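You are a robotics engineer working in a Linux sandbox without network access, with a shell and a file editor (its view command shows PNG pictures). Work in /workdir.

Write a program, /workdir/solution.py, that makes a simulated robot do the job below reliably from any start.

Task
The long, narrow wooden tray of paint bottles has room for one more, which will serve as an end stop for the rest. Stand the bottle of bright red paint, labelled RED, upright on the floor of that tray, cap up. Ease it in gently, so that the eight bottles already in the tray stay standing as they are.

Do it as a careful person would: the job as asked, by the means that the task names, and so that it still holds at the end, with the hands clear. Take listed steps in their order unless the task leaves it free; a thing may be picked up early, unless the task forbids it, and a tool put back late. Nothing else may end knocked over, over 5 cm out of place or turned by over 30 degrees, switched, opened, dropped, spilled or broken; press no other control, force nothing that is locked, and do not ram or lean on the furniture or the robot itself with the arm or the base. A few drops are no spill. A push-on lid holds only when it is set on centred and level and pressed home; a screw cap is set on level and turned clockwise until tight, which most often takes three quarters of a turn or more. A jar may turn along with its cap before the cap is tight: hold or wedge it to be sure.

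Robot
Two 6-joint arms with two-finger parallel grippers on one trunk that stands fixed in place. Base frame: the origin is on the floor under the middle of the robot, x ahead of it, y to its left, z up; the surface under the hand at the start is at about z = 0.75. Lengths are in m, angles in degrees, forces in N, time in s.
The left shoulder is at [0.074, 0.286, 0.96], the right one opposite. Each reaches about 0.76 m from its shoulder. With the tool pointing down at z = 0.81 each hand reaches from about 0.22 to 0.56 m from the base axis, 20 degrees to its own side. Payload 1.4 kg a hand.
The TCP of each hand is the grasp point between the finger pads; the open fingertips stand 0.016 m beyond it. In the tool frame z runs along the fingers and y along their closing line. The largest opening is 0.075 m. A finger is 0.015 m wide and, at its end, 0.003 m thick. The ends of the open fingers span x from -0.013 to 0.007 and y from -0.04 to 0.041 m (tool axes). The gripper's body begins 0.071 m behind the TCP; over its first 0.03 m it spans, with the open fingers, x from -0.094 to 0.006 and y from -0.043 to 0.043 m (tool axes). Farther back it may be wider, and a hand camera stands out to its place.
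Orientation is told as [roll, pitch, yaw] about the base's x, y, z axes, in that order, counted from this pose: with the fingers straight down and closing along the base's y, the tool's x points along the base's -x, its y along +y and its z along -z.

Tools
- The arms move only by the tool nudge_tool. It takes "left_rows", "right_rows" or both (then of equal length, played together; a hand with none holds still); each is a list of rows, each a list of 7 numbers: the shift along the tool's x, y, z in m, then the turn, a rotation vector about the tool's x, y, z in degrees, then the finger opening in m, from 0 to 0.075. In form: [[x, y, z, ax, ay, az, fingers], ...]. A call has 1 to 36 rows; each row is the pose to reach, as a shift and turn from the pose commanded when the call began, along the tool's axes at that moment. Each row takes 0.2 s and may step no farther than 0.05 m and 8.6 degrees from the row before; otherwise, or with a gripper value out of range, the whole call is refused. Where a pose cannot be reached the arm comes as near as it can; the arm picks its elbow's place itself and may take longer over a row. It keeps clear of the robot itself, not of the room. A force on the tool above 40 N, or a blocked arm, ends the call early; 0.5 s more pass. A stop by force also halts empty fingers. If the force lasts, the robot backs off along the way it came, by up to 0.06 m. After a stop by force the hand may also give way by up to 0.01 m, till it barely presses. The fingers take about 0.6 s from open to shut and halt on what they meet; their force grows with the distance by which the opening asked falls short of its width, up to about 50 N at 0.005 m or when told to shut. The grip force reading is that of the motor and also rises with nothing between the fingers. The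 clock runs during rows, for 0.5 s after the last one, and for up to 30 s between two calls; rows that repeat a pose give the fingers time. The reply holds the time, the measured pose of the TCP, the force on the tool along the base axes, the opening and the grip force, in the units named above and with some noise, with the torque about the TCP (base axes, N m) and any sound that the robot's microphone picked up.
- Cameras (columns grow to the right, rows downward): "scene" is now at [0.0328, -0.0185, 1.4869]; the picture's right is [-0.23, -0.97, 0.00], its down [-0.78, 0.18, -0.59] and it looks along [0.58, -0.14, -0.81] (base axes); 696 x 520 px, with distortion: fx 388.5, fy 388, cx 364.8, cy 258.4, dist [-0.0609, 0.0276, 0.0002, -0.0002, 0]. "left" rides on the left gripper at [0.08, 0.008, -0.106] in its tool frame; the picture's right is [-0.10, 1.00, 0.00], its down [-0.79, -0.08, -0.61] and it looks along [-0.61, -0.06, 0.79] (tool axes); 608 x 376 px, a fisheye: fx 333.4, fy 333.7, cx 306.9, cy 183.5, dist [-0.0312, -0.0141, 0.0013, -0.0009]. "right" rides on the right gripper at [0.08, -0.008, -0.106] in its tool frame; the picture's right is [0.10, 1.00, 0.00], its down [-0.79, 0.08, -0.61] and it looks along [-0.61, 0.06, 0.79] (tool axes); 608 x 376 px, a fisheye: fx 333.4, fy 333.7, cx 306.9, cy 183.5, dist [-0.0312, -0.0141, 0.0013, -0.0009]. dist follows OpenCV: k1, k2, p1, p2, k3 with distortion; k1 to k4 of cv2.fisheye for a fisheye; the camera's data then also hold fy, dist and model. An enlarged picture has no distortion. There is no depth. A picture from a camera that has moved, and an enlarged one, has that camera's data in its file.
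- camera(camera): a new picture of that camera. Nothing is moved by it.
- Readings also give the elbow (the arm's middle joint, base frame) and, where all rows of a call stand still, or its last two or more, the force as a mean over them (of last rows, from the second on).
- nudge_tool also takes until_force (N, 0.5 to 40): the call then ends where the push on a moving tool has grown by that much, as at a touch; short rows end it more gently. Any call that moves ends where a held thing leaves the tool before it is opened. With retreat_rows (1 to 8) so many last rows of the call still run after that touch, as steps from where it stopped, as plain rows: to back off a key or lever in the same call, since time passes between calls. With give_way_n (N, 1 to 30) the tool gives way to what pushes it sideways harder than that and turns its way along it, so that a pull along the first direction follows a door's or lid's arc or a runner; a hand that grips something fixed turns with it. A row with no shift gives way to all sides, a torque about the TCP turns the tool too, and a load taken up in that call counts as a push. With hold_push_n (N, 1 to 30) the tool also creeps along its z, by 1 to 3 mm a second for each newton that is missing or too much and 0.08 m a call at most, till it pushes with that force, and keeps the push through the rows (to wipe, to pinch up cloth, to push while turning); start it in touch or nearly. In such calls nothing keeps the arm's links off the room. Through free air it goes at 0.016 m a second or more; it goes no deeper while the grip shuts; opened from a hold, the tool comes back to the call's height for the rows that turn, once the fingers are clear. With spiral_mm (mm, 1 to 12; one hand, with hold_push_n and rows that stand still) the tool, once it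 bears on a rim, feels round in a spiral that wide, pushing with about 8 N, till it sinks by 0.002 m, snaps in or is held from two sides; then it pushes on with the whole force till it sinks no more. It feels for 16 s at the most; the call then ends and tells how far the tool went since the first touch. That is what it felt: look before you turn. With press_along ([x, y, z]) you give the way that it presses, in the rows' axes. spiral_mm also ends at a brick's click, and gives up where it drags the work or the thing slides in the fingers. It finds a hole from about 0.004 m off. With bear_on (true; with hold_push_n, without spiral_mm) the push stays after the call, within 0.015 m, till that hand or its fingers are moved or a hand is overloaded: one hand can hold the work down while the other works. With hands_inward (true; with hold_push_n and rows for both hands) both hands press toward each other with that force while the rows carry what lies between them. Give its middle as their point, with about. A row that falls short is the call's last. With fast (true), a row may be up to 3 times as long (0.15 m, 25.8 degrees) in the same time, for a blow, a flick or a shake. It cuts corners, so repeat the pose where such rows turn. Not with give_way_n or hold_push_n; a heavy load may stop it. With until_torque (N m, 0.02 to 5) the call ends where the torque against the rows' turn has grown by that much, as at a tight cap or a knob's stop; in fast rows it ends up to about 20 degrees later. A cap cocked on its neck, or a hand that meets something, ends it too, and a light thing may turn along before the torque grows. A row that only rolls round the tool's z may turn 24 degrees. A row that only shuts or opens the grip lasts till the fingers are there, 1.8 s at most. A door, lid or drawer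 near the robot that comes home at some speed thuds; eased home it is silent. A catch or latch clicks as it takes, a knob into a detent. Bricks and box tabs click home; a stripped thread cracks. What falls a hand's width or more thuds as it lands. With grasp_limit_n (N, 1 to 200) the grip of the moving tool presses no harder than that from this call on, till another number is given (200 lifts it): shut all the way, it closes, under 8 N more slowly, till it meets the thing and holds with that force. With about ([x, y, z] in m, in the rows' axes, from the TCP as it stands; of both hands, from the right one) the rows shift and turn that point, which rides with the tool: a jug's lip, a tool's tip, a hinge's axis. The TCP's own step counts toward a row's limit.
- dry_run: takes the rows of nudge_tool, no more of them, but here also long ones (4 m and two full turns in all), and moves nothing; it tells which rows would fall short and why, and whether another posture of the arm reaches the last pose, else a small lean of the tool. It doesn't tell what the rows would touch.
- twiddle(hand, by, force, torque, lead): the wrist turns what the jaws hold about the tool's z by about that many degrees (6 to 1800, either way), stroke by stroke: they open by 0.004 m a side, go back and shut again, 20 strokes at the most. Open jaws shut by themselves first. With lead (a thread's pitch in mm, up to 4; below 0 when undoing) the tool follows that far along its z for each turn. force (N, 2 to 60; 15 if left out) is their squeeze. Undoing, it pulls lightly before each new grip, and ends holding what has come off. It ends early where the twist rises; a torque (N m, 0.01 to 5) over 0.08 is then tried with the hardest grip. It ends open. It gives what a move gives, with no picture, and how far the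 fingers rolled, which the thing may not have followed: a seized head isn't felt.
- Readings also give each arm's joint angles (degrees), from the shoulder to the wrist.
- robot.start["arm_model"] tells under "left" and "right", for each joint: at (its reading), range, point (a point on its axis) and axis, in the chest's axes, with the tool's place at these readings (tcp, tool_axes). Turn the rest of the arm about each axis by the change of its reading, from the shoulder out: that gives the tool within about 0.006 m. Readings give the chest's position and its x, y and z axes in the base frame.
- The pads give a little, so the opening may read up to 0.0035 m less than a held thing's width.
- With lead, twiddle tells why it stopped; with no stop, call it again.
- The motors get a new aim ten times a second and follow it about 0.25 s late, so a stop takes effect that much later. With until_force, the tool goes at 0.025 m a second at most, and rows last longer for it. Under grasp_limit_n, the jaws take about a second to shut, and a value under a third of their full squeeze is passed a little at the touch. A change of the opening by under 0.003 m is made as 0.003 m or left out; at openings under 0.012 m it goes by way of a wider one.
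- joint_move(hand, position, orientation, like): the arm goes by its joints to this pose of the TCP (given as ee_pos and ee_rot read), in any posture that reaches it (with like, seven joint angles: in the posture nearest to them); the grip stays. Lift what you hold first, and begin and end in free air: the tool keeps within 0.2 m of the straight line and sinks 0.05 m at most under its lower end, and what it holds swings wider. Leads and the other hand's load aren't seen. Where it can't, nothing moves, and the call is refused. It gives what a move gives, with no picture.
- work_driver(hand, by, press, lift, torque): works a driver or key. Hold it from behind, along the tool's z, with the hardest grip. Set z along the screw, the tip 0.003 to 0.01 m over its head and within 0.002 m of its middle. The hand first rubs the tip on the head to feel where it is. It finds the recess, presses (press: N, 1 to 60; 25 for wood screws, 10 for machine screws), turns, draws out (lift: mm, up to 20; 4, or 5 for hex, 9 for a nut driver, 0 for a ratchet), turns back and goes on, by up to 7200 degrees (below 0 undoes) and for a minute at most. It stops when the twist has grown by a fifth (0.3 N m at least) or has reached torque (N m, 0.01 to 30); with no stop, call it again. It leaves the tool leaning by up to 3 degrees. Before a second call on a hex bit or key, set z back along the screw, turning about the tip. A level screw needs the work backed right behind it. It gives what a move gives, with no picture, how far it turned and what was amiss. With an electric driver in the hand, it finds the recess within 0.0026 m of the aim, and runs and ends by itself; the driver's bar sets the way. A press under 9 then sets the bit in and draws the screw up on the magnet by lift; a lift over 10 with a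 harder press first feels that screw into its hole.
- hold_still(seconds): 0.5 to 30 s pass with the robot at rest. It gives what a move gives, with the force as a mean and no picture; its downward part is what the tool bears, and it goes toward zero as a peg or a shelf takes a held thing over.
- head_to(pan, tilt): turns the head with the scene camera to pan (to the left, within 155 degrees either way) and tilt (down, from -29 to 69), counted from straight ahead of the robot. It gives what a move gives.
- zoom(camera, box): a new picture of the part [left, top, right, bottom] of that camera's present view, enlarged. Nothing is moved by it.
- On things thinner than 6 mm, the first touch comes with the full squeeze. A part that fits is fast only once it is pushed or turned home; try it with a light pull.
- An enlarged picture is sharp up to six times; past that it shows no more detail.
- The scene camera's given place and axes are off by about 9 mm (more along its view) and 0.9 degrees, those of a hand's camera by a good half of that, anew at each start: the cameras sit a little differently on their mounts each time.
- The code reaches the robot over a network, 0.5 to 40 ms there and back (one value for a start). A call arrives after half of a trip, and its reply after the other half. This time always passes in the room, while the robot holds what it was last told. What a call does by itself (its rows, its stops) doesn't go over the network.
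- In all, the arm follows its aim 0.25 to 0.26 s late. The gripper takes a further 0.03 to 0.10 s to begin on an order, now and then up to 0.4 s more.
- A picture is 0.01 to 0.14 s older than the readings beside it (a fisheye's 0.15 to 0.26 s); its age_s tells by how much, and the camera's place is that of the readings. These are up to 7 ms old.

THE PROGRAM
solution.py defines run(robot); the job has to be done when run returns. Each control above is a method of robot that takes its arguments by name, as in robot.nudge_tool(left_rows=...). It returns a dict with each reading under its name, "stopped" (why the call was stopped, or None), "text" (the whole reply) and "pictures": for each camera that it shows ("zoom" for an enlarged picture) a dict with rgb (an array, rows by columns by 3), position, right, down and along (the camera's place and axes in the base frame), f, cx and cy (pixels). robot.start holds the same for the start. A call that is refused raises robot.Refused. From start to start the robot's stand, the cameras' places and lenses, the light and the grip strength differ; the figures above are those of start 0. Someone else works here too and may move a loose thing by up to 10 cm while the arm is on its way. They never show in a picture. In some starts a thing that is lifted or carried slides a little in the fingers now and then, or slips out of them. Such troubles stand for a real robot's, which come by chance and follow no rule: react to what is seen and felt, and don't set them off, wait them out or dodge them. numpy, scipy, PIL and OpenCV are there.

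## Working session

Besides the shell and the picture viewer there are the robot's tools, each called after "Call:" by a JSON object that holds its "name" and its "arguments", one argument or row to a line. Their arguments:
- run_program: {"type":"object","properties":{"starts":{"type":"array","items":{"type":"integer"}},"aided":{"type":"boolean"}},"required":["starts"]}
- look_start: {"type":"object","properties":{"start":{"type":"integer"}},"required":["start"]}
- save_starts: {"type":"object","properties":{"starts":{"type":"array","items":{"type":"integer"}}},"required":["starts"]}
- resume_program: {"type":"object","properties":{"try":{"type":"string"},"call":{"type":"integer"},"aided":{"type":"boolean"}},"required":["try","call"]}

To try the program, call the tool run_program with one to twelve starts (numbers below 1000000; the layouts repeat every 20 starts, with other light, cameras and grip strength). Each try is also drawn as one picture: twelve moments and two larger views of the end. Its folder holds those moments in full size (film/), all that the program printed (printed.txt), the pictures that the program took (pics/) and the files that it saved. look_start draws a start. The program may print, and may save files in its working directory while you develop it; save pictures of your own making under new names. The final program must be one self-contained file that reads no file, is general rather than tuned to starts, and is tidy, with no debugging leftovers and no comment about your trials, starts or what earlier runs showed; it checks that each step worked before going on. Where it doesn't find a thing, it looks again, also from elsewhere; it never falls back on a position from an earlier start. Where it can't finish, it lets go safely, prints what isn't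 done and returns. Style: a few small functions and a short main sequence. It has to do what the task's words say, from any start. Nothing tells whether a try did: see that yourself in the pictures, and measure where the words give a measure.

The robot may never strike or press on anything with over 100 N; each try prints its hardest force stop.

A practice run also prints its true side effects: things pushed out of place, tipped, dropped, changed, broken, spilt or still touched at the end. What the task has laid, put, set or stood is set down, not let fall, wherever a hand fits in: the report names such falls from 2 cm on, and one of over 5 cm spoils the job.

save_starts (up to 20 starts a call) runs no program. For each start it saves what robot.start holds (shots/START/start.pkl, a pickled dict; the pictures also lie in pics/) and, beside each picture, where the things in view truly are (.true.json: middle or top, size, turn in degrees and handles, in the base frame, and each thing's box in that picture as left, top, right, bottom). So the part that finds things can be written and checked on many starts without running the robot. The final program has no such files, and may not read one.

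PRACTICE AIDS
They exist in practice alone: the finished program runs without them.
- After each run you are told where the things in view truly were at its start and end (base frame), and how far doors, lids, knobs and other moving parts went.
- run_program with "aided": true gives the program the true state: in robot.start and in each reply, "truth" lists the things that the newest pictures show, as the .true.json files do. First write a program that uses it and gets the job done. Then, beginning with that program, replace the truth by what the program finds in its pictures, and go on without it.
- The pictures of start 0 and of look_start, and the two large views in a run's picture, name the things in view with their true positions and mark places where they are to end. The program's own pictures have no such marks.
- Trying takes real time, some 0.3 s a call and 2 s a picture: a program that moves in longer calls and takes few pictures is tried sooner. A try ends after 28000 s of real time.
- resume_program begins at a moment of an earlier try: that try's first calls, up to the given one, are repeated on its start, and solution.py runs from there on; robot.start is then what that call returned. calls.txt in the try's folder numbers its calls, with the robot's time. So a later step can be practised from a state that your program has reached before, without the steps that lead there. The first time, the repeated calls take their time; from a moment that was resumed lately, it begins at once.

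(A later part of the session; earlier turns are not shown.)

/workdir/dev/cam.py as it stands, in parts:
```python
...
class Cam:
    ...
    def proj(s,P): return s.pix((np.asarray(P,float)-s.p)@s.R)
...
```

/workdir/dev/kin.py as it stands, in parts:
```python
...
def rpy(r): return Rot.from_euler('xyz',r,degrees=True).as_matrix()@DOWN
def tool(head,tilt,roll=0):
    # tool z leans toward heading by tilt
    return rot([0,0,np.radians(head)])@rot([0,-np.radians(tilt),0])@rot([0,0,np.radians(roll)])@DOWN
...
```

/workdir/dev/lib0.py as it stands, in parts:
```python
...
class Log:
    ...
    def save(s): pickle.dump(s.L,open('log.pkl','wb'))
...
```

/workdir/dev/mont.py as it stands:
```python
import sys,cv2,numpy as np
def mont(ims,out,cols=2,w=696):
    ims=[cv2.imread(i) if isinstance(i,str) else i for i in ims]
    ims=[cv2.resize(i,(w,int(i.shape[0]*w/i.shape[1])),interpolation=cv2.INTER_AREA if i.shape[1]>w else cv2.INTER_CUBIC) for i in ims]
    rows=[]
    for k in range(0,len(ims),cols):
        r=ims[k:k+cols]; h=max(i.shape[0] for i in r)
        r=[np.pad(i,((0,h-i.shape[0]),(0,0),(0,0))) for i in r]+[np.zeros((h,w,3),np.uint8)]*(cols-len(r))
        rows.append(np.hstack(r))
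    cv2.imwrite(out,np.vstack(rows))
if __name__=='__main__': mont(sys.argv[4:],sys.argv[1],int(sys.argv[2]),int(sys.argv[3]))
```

```bash
cd /workdir; for s in 1 0 2; do sed -n 6,19p runs/004_start$s/printed.txt | cut -c1-150; echo; done; cd runs/004_start1/pics; ls *right.png | tr '\n' ' '; python3 /workdir/dev/mont.py /tmp/a.png 3 520 $(ls *right.png | sed -n 2,10p)
```

```text
right t 11.1 cmd [ 0.356 -0.324  0.98 ] err [ 1.2 -0.6  0. ] [0.1 0.2 0. ] F [1.6, -1.3, 2.7] gap 0.0752 0.0 None []
right t 12.6 cmd [ 0.3562 -0.3171  0.853 ] err [ 3.  -1.   3.7] [ 0.  -0.7  0.3] F [-1.8, -0.9, 2.1] gap 0.0752 0.1 None []
   red [0.476, -0.324, 0.793] 0 111.0 rel [116.8  -5.9 -63.7]
right t 13.7 cmd [ 0.4161 -0.3205  0.818 ] err [-3.8 -0.7 -1.1] [0.2 0.3 0.1] F [-4.5, -0.8, 1.6] gap 0.0752 0.0 None []
   red [0.476, -0.324, 0.793] 0 111.0 rel [ 63.7  -2.8 -23.9]
right t 15.2 cmd [ 0.476 -0.324  0.805] err [ 1.1 -1.1  2.7] [ 0.1 -0.7  0.1] F [-3.3, 0.0, 2.9] gap 0.0752 0.1 None []
   red [0.476, -0.324, 0.793] 0 111.0 rel [ -1.1   1.1 -14.7]
right t 16.6 cmd [ 0.476 -0.324  0.805] err [ 1.3 -1.   2.9] [ 0.1 -0.7  0.1] F [-3.8, -0.7, 1.1] gap 0.0284 58.8 None []
   red [0.476, -0.325, 0.793] 0 110.0 rel [ -1.3   0.  -14.9]
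right t 17.7 cmd [ 0.476 -0.324  0.845] err [-4.5 -0.5 -8.6] [0.3 1.1 0.2] F [0.9, 0.3, -2.6] gap 0.0292 0.4 None []
   red [0.468, -0.325, 0.795] 2 100.0 rel [ -3.5  -0.5 -41.4]
right t 19.8 cmd [ 0.4655 -0.096   0.85  ] err [-2.6 -4.9 -0.5] [-0.4  0.4 -0.2] F [-3.2, -2.9, 0.6] gap 0.0264 58.1 None []
   red [0.463, -0.1, 0.808] 2 128.0 rel [  0.1   0.9 -41.5]
right t 21.8 cmd [0.445 0.092 0.852] err [ 0.1 -4.3 -0.2] [-0.3  0.3 -0.6] F [-6.7, -6.8, 0.0] gap 0.0264 58.4 None []

right t 10.7 cmd [ 0.32  -0.359  0.98 ] err [ 0.2 -2.5  1.7] [0.2 0.2 0.4] F [4.0, -3.0, 3.4] gap 0.075 0.1 None []
right t 12.2 cmd [ 0.3214 -0.3406  0.853 ] err [ 0.5 -3.1  4. ] [ 0.  -0.3  0.2] F [-0.2, -1.8, 2.3] gap 0.075 0.1 None []
   red [0.44, -0.359, 0.793] 0 111.0 rel [118.1 -15.3 -64. ]
right t 13.3 cmd [ 0.3807 -0.3498  0.818 ] err [-5.2  0.3  0.5] [0.3 0.8 0.2] F [-4.7, 0.2, 1.9] gap 0.075 0.1 None []
   red [0.44, -0.359, 0.793] 0 111.0 rel [ 64.5  -9.5 -25.5]
right t 14.8 cmd [ 0.44  -0.359  0.805] err [-4.6  0.1 -0.7] [0.2 0.6 0.1] F [-3.8, 1.0, 2.4] gap 0.075 0.0 None []
   red [0.44, -0.359, 0.793] 0 111.0 rel [  4.6  -0.1 -11.3]
right t 16.2 cmd [ 0.44  -0.359  0.805] err [-3.7 -0.2 -0.2] [0.2 0.3 0.1] F [-1.7, -0.6, 1.4] gap 0.0292 49.7 None []
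   red [0.44, -0.361, 0.793] 1 110.0 rel [  3.7  -1.8 -11.8]
right t 17.3 cmd [ 0.44  -0.359  0.845] err [-7.1  0.4 -8.2] [0.2 1.3 0. ] F [-0.6, 0.2, -3.8] gap 0.0292 50.3 None []
   red [0.436, -0.36, 0.825] 1 110.0 rel [  3.1  -1.4 -11.8]
right t 19.4 cmd [ 0.43  -0.131  0.85 ] err [-3.7 -1.4 -1. ] [-0.1  0.5 -0.1] F [-5.3, -2.7, -1.2] gap 0.0292 49.6 None []
   red [0.429, -0.125, 0.838] 0 144.0 rel [  2.7   7.4 -11. ]
right t 21.3 cmd [0.41  0.057 0.852] err [-0.6 -3.9 -1. ] [-0.5  0.4 -0.7] F [-5.9, -5.6, 0.2] gap 0.0292 49.7 None []

right t 10.1 cmd [ 0.356 -0.253  0.98 ] err [-1.4 -0.2 -7.9] [ 0.1 -0.2 -0.1] F [-1.4, -2.1, 0.5] gap 0.0751 0.1 None []
right t 11.6 cmd [ 0.3568 -0.2665  0.853 ] err [ 2.5  0.7 -6.8] [-0.1 -0.5 -0.1] F [1.2, 0.6, 2.5] gap 0.0751 0.1 None []
   red [0.476, -0.253, 0.793] 0 111.0 rel [116.7  12.8 -53.2]
right t 12.8 cmd [ 0.4164 -0.2597  0.818 ] err [ -3.5  -0.2 -10.2] [-0.2  0.2 -0.1] F [-5.7, 0.2, 2.3] gap 0.0751 0.1 None []
   red [0.476, -0.253, 0.793] 0 111.0 rel [ 63.1   6.9 -14.8]
right t 14.3 cmd [ 0.476 -0.253  0.805] err [-0.5  0.4 -8.2] [-0.1 -0.6 -0.1] F [-3.1, 0.6, 2.7] gap 0.0751 0.0 None []
   red [0.476, -0.253, 0.793] 0 111.0 rel [ 0.5 -0.4 -3.8]
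right t 15.7 cmd [ 0.476 -0.253  0.805] err [ 0.4  0.7 -7.8] [-0.1 -0.6 -0.1] F [-2.9, 1.0, 1.7] gap 0.0292 55.1 None []
   red [0.476, -0.253, 0.793] 0 111.0 rel [-0.4 -0.7 -4.2]
right t 16.8 cmd [ 0.476 -0.253  0.845] err [ -5.6  -0.1 -18.9] [-0.3  1.3 -0.1] F [0.9, 0.0, -3.9] gap 0.0292 55.2 None []
   red [0.469, -0.254, 0.821] 2 111.0 rel [-1.4 -0.9 -5.1]
right t 18.9 cmd [ 0.4655 -0.025   0.85  ] err [ -2.1  -3.6 -12.2] [-0.4  0.3  0.1] F [-5.1, -3.1, 0.3] gap 0.0292 55.5 None []
   red [0.466, -0.035, 0.83] 2 132.0 rel [ 2.6 -6.4 -7.8]
right t 20.9 cmd [0.445 0.163 0.852] err [  0.5  -3.5 -11.3] [-0.3  0.1 -0.9] F [-9.0, -9.3, -0.4] gap 0.0292 55.1 None []

000_right.png 013_right.png 015_right.png 018_right.png 020_right.png 022_right.png 024_right.png 027_right.png 029_right.png 031_right.png 033_right.png 036_right.png 038_right.png 040_right.png 042_right.png 045_right.png 047_right.png 049_right.png 
```

View /tmp/a.png

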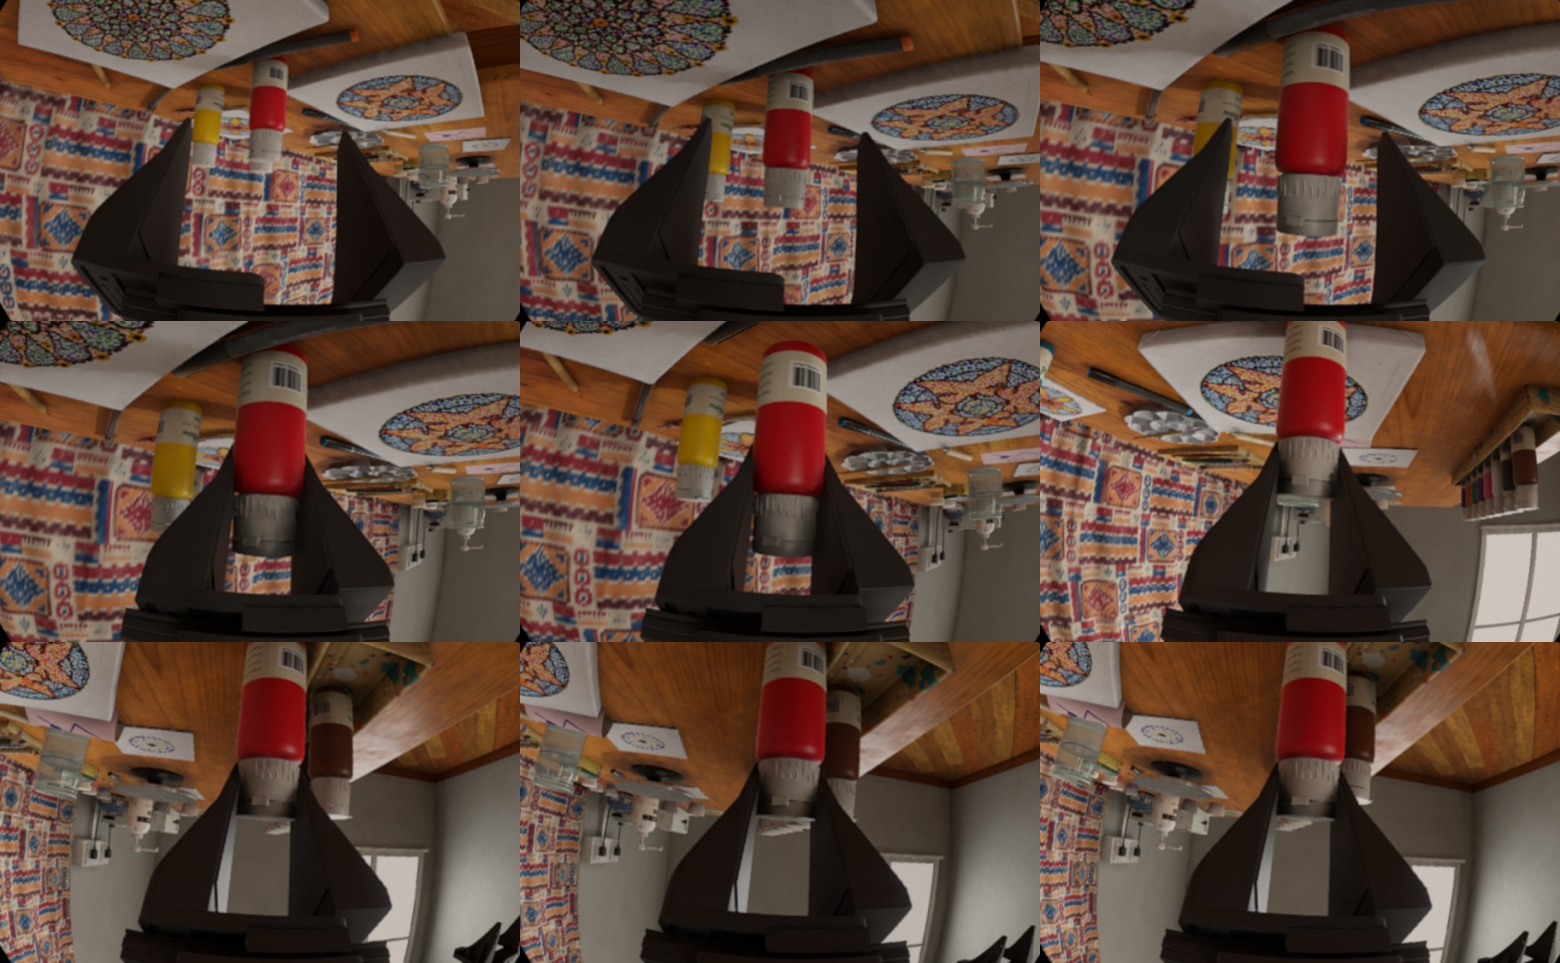

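```bash
cd /workdir; python3 - <<'E'
import cv2,glob,sys
sys.path.insert(0,'dev')
from mont import mont
ims=[]
for s in (0,2):
    f=sorted(glob.glob(f'runs/004_start{s}/pics/*right.png'))
    ims+=[cv2.imread(f[3])[:300,150:450],cv2.imread(f[7])[:300,200:500]]
    f=sorted(glob.glob(f'runs/004_start{s}/pics/*scene.png'))
    ims+=[cv2.imread(f[2])[130:430,130:430]]
mont(ims,'/tmp/a.png',3,520)
E
```

```text
(no output)
```

View /tmp/a.png

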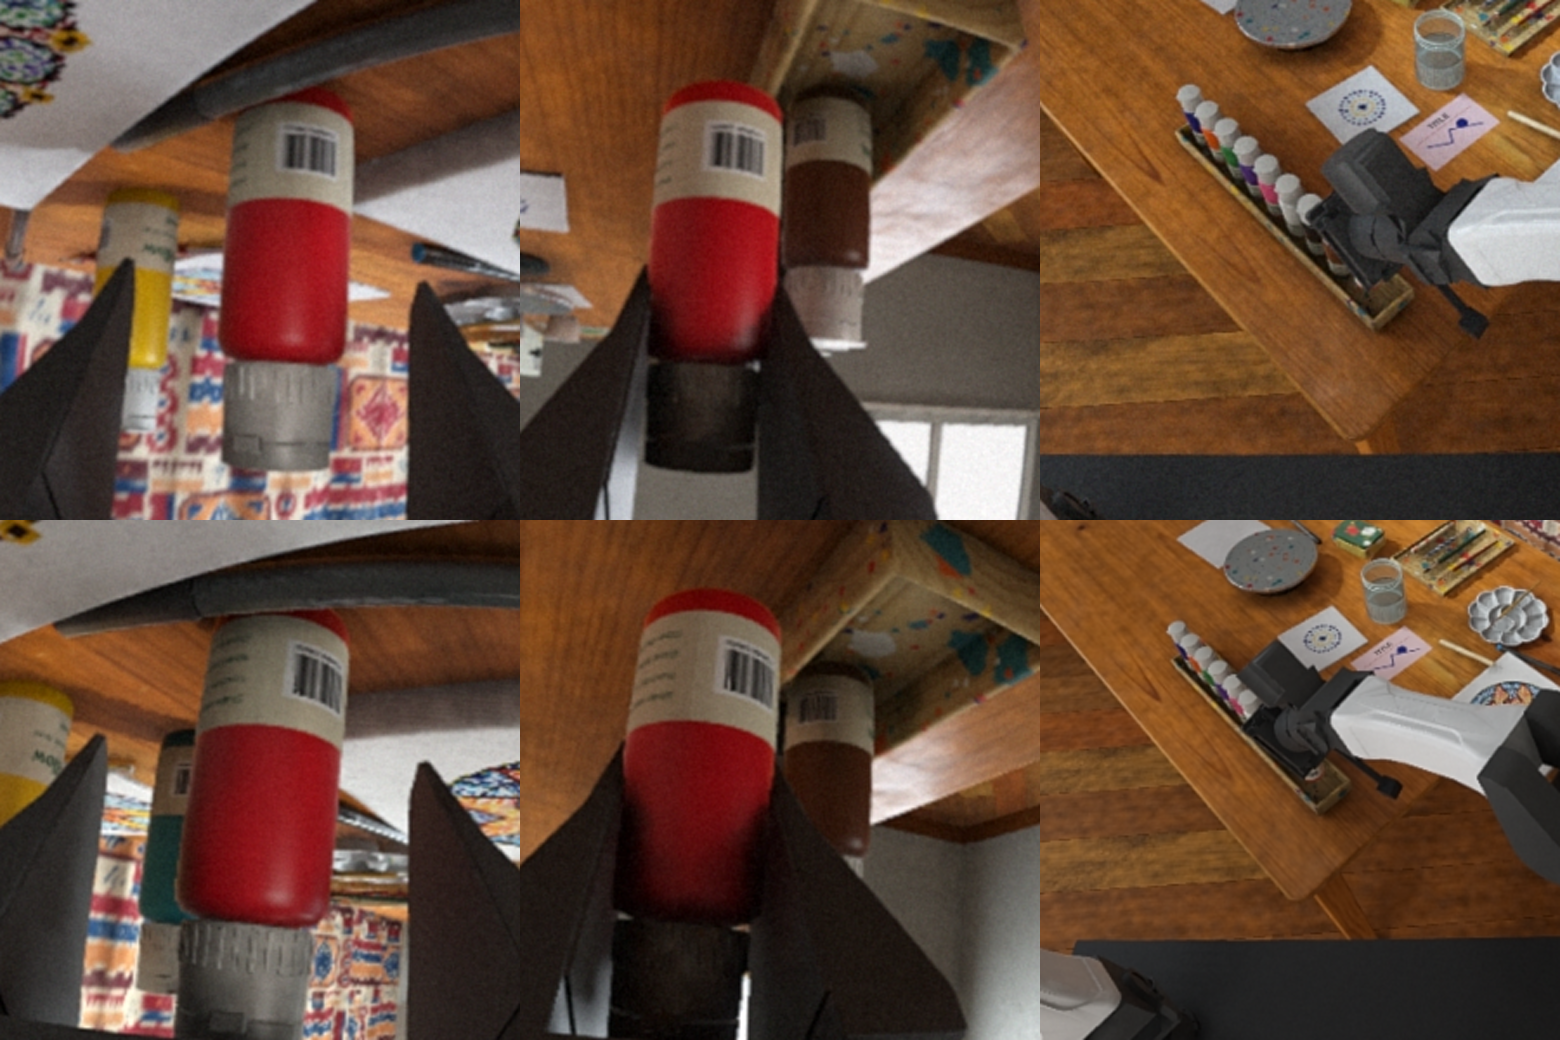

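```bash
cd /workdir; cat > dev/e3.py <<'E'
import sys
class H2:
    def __init__(s,robot,side):
        s.robot=robot;s.side=side;s.o=robot.start; s.gap=0.075
    @property
    def p(s): return np.array(s.o[s.side+'_ee_pos'])
    @property
    def R(s): return rpy(s.o[s.side+'_ee_rot'])
    def go(s,p,R=None,gap=None,step=0.03,ang=6,hold=0,tol=None,**k):
        p=np.array(p,float);R=s.R if R is None else R; s.gap=s.gap if gap is None else gap
        for i in range(3 if tol else 1):
            d=s.R.T@(p-s.p); w=Rot.from_matrix(s.R.T@R).as_rotvec(degrees=True)
            n=int(max(1,np.ceil(np.linalg.norm(d)/step),np.ceil(np.linalg.norm(w)/ang)))
            rows=[[*map(float,d*k/n),*map(float,w*k/n),s.gap] for k in range(1,n+1)]; rows+=[rows[-1]]*hold
            s.o=s.robot.nudge_tool(**{s.side+'_rows':rows},**k)
            print(s.side,'t',s.o['clock'],'cmd',p.round(4),'err',((s.p-p)*1000).round(1),Rot.from_matrix(s.R@R.T).as_rotvec(degrees=True).round(1),'F',s.o[s.side+'_contact_force'],'gap',s.o[s.side+'_finger_gap'],s.o[s.side+'_finger_force'],s.o['stopped'],[l for l in s.o['text'].split('\n') if 'sound' in l or 'heard' in l])
            if tol and np.linalg.norm(s.p-p)<tol: break
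def run(robot):
    robot=Log(robot); out=sys.stdout; sys.stdout=open('dbg.txt','w')
    try: main(robot)
    finally: robot.save(); sys.stdout.close(); sys.stdout=out
def hv(head): return np.array([np.cos(np.radians(head)),np.sin(np.radians(head)),0])
def hd(b): return np.degrees(np.arctan2(b[1]+.3,b[0]-.06))
def main(robot):
    T={}
    def look(c='right'):
        o=robot.camera(camera=c)
        for t in o['truth']: T[t['name']]=t
        t={t['name']:t for t in o['truth']}.get('red paint bottle')
        if t: print('   red',t['centre'],t['tilt'],t['yaw'],'rel',((np.array(t['centre'])-R.p)*1000).round(1))
        return o
    red=lambda: np.array(T['red paint bottle']['centre'])
    for t in robot.start['truth']: T[t['name']]=t
    L=H2(robot,'left');R=H2(robot,'right')
    L.go([L.p[0],L.p[1],1.0])
    L.go([.22,.50,1.0],tool(50,0))
    R.go([R.p[0],R.p[1],1.02])
    R.go([.25,-.47,1.02],tool(-30,0))
    robot.head_to(pan=0,tilt=58)
    o=look('scene')
    cam=Cam(o['pictures']['scene'])
    br=np.array(T['brown paint bottle']['centre'])
    for P,h in ((red(),60),(br+[.07,.07,0],120),(br,60)):
        c=cam.proj(P)
        z=robot.zoom(camera='scene',box=[int(c[0]-h),int(c[1]-h*.75),int(c[0]+h),int(c[1]+h*.75)])
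    b=red(); head=hd(b)
    R.go([b[0]-.12,b[1],.98],tool(head,20))
    R.go(b+[0,0,.10]-hv(head)*.10,tool(head,42))
    look(); b=red(); head=hd(b)
    R.go(b+[0,0,.04]-hv(head)*.06,tool(head,42))
    look()
    if np.linalg.norm(red()-b)>.005: print('MOVED');look('scene'); return
    R.go(b+[0,0,.012],step=.015,tol=.002)
    look()
    if np.linalg.norm(red()-b)>.005: print('MOVED');look('scene'); return
    R.go(R.p,gap=0,hold=1)
    look()
    def hop(g,head):
        R.go(g-(red()-R.p),tool(head,42),step=.012)
        if R.o['right_finger_force']<10: R.o=robot.hold_still(seconds=.5)
        look()
        return R.o['right_finger_gap']>.02
    ok=hop(red()+[0,0,.032],head)
    c=np.array(T['brown paint bottle']['centre'])+np.array([-1,-1,0])*.036
    hv0=hd(c)-8; view=np.array([.06,-.3,0])+hv(hv0)*(np.hypot(c[0]-.06,c[1]+.3)-.01)+[0,0,.835]
    mid=np.array([b[0]+.03,b[1]+.25,.828])
    for tgt in (mid,view):
        a=red(); n=int(np.ceil(np.linalg.norm(tgt-a)/.045))
        for k in range(1,n+1):
            g=a+(tgt-a)*k/n
            ok=ok and hop(g,hd(g))
    if ok:
        robot.zoom(camera='right',box=[250,0,500,250])
        c=np.array(T['brown paint bottle']['centre'])+np.array([-1,-1,0])*.036
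        ok=hop((c+view)/2*[1,1,0]+[0,0,.835],hd(c)-4) and hop(c+[0,0,.036],hd(c)) and hop(c+[0,0,.033],hd(c)) and hop(c+[0,0,.01],hd(c))
    if ok:
        for i in range(5):
            R.go(R.p+[0,0,-.004],hold=1); look()
        R.go(R.p,gap=.06,hold=2)
        look()
    else:
        print('LOST'); R.go(R.p,gap=.075,hold=2)
    R.go(R.p-hv(hd(R.p))*.06+[0,0,.04],step=.015)
    look()
    R.go(R.p-hv(hd(R.p))*.04+[0,0,.08])
    R.go([.25,-.47,1.02],tool(-30,0))
    o=look('scene')
    c=cam.proj(red());h=60
    z=robot.zoom(camera='scene',box=[int(c[0]-h),int(c[1]-h*.75),int(c[0]+h),int(c[1]+h*.75)])
E
cat dev/kin.py dev/cam.py dev/lib0.py dev/e3.py > solution.py
```

```text
(no output)
```

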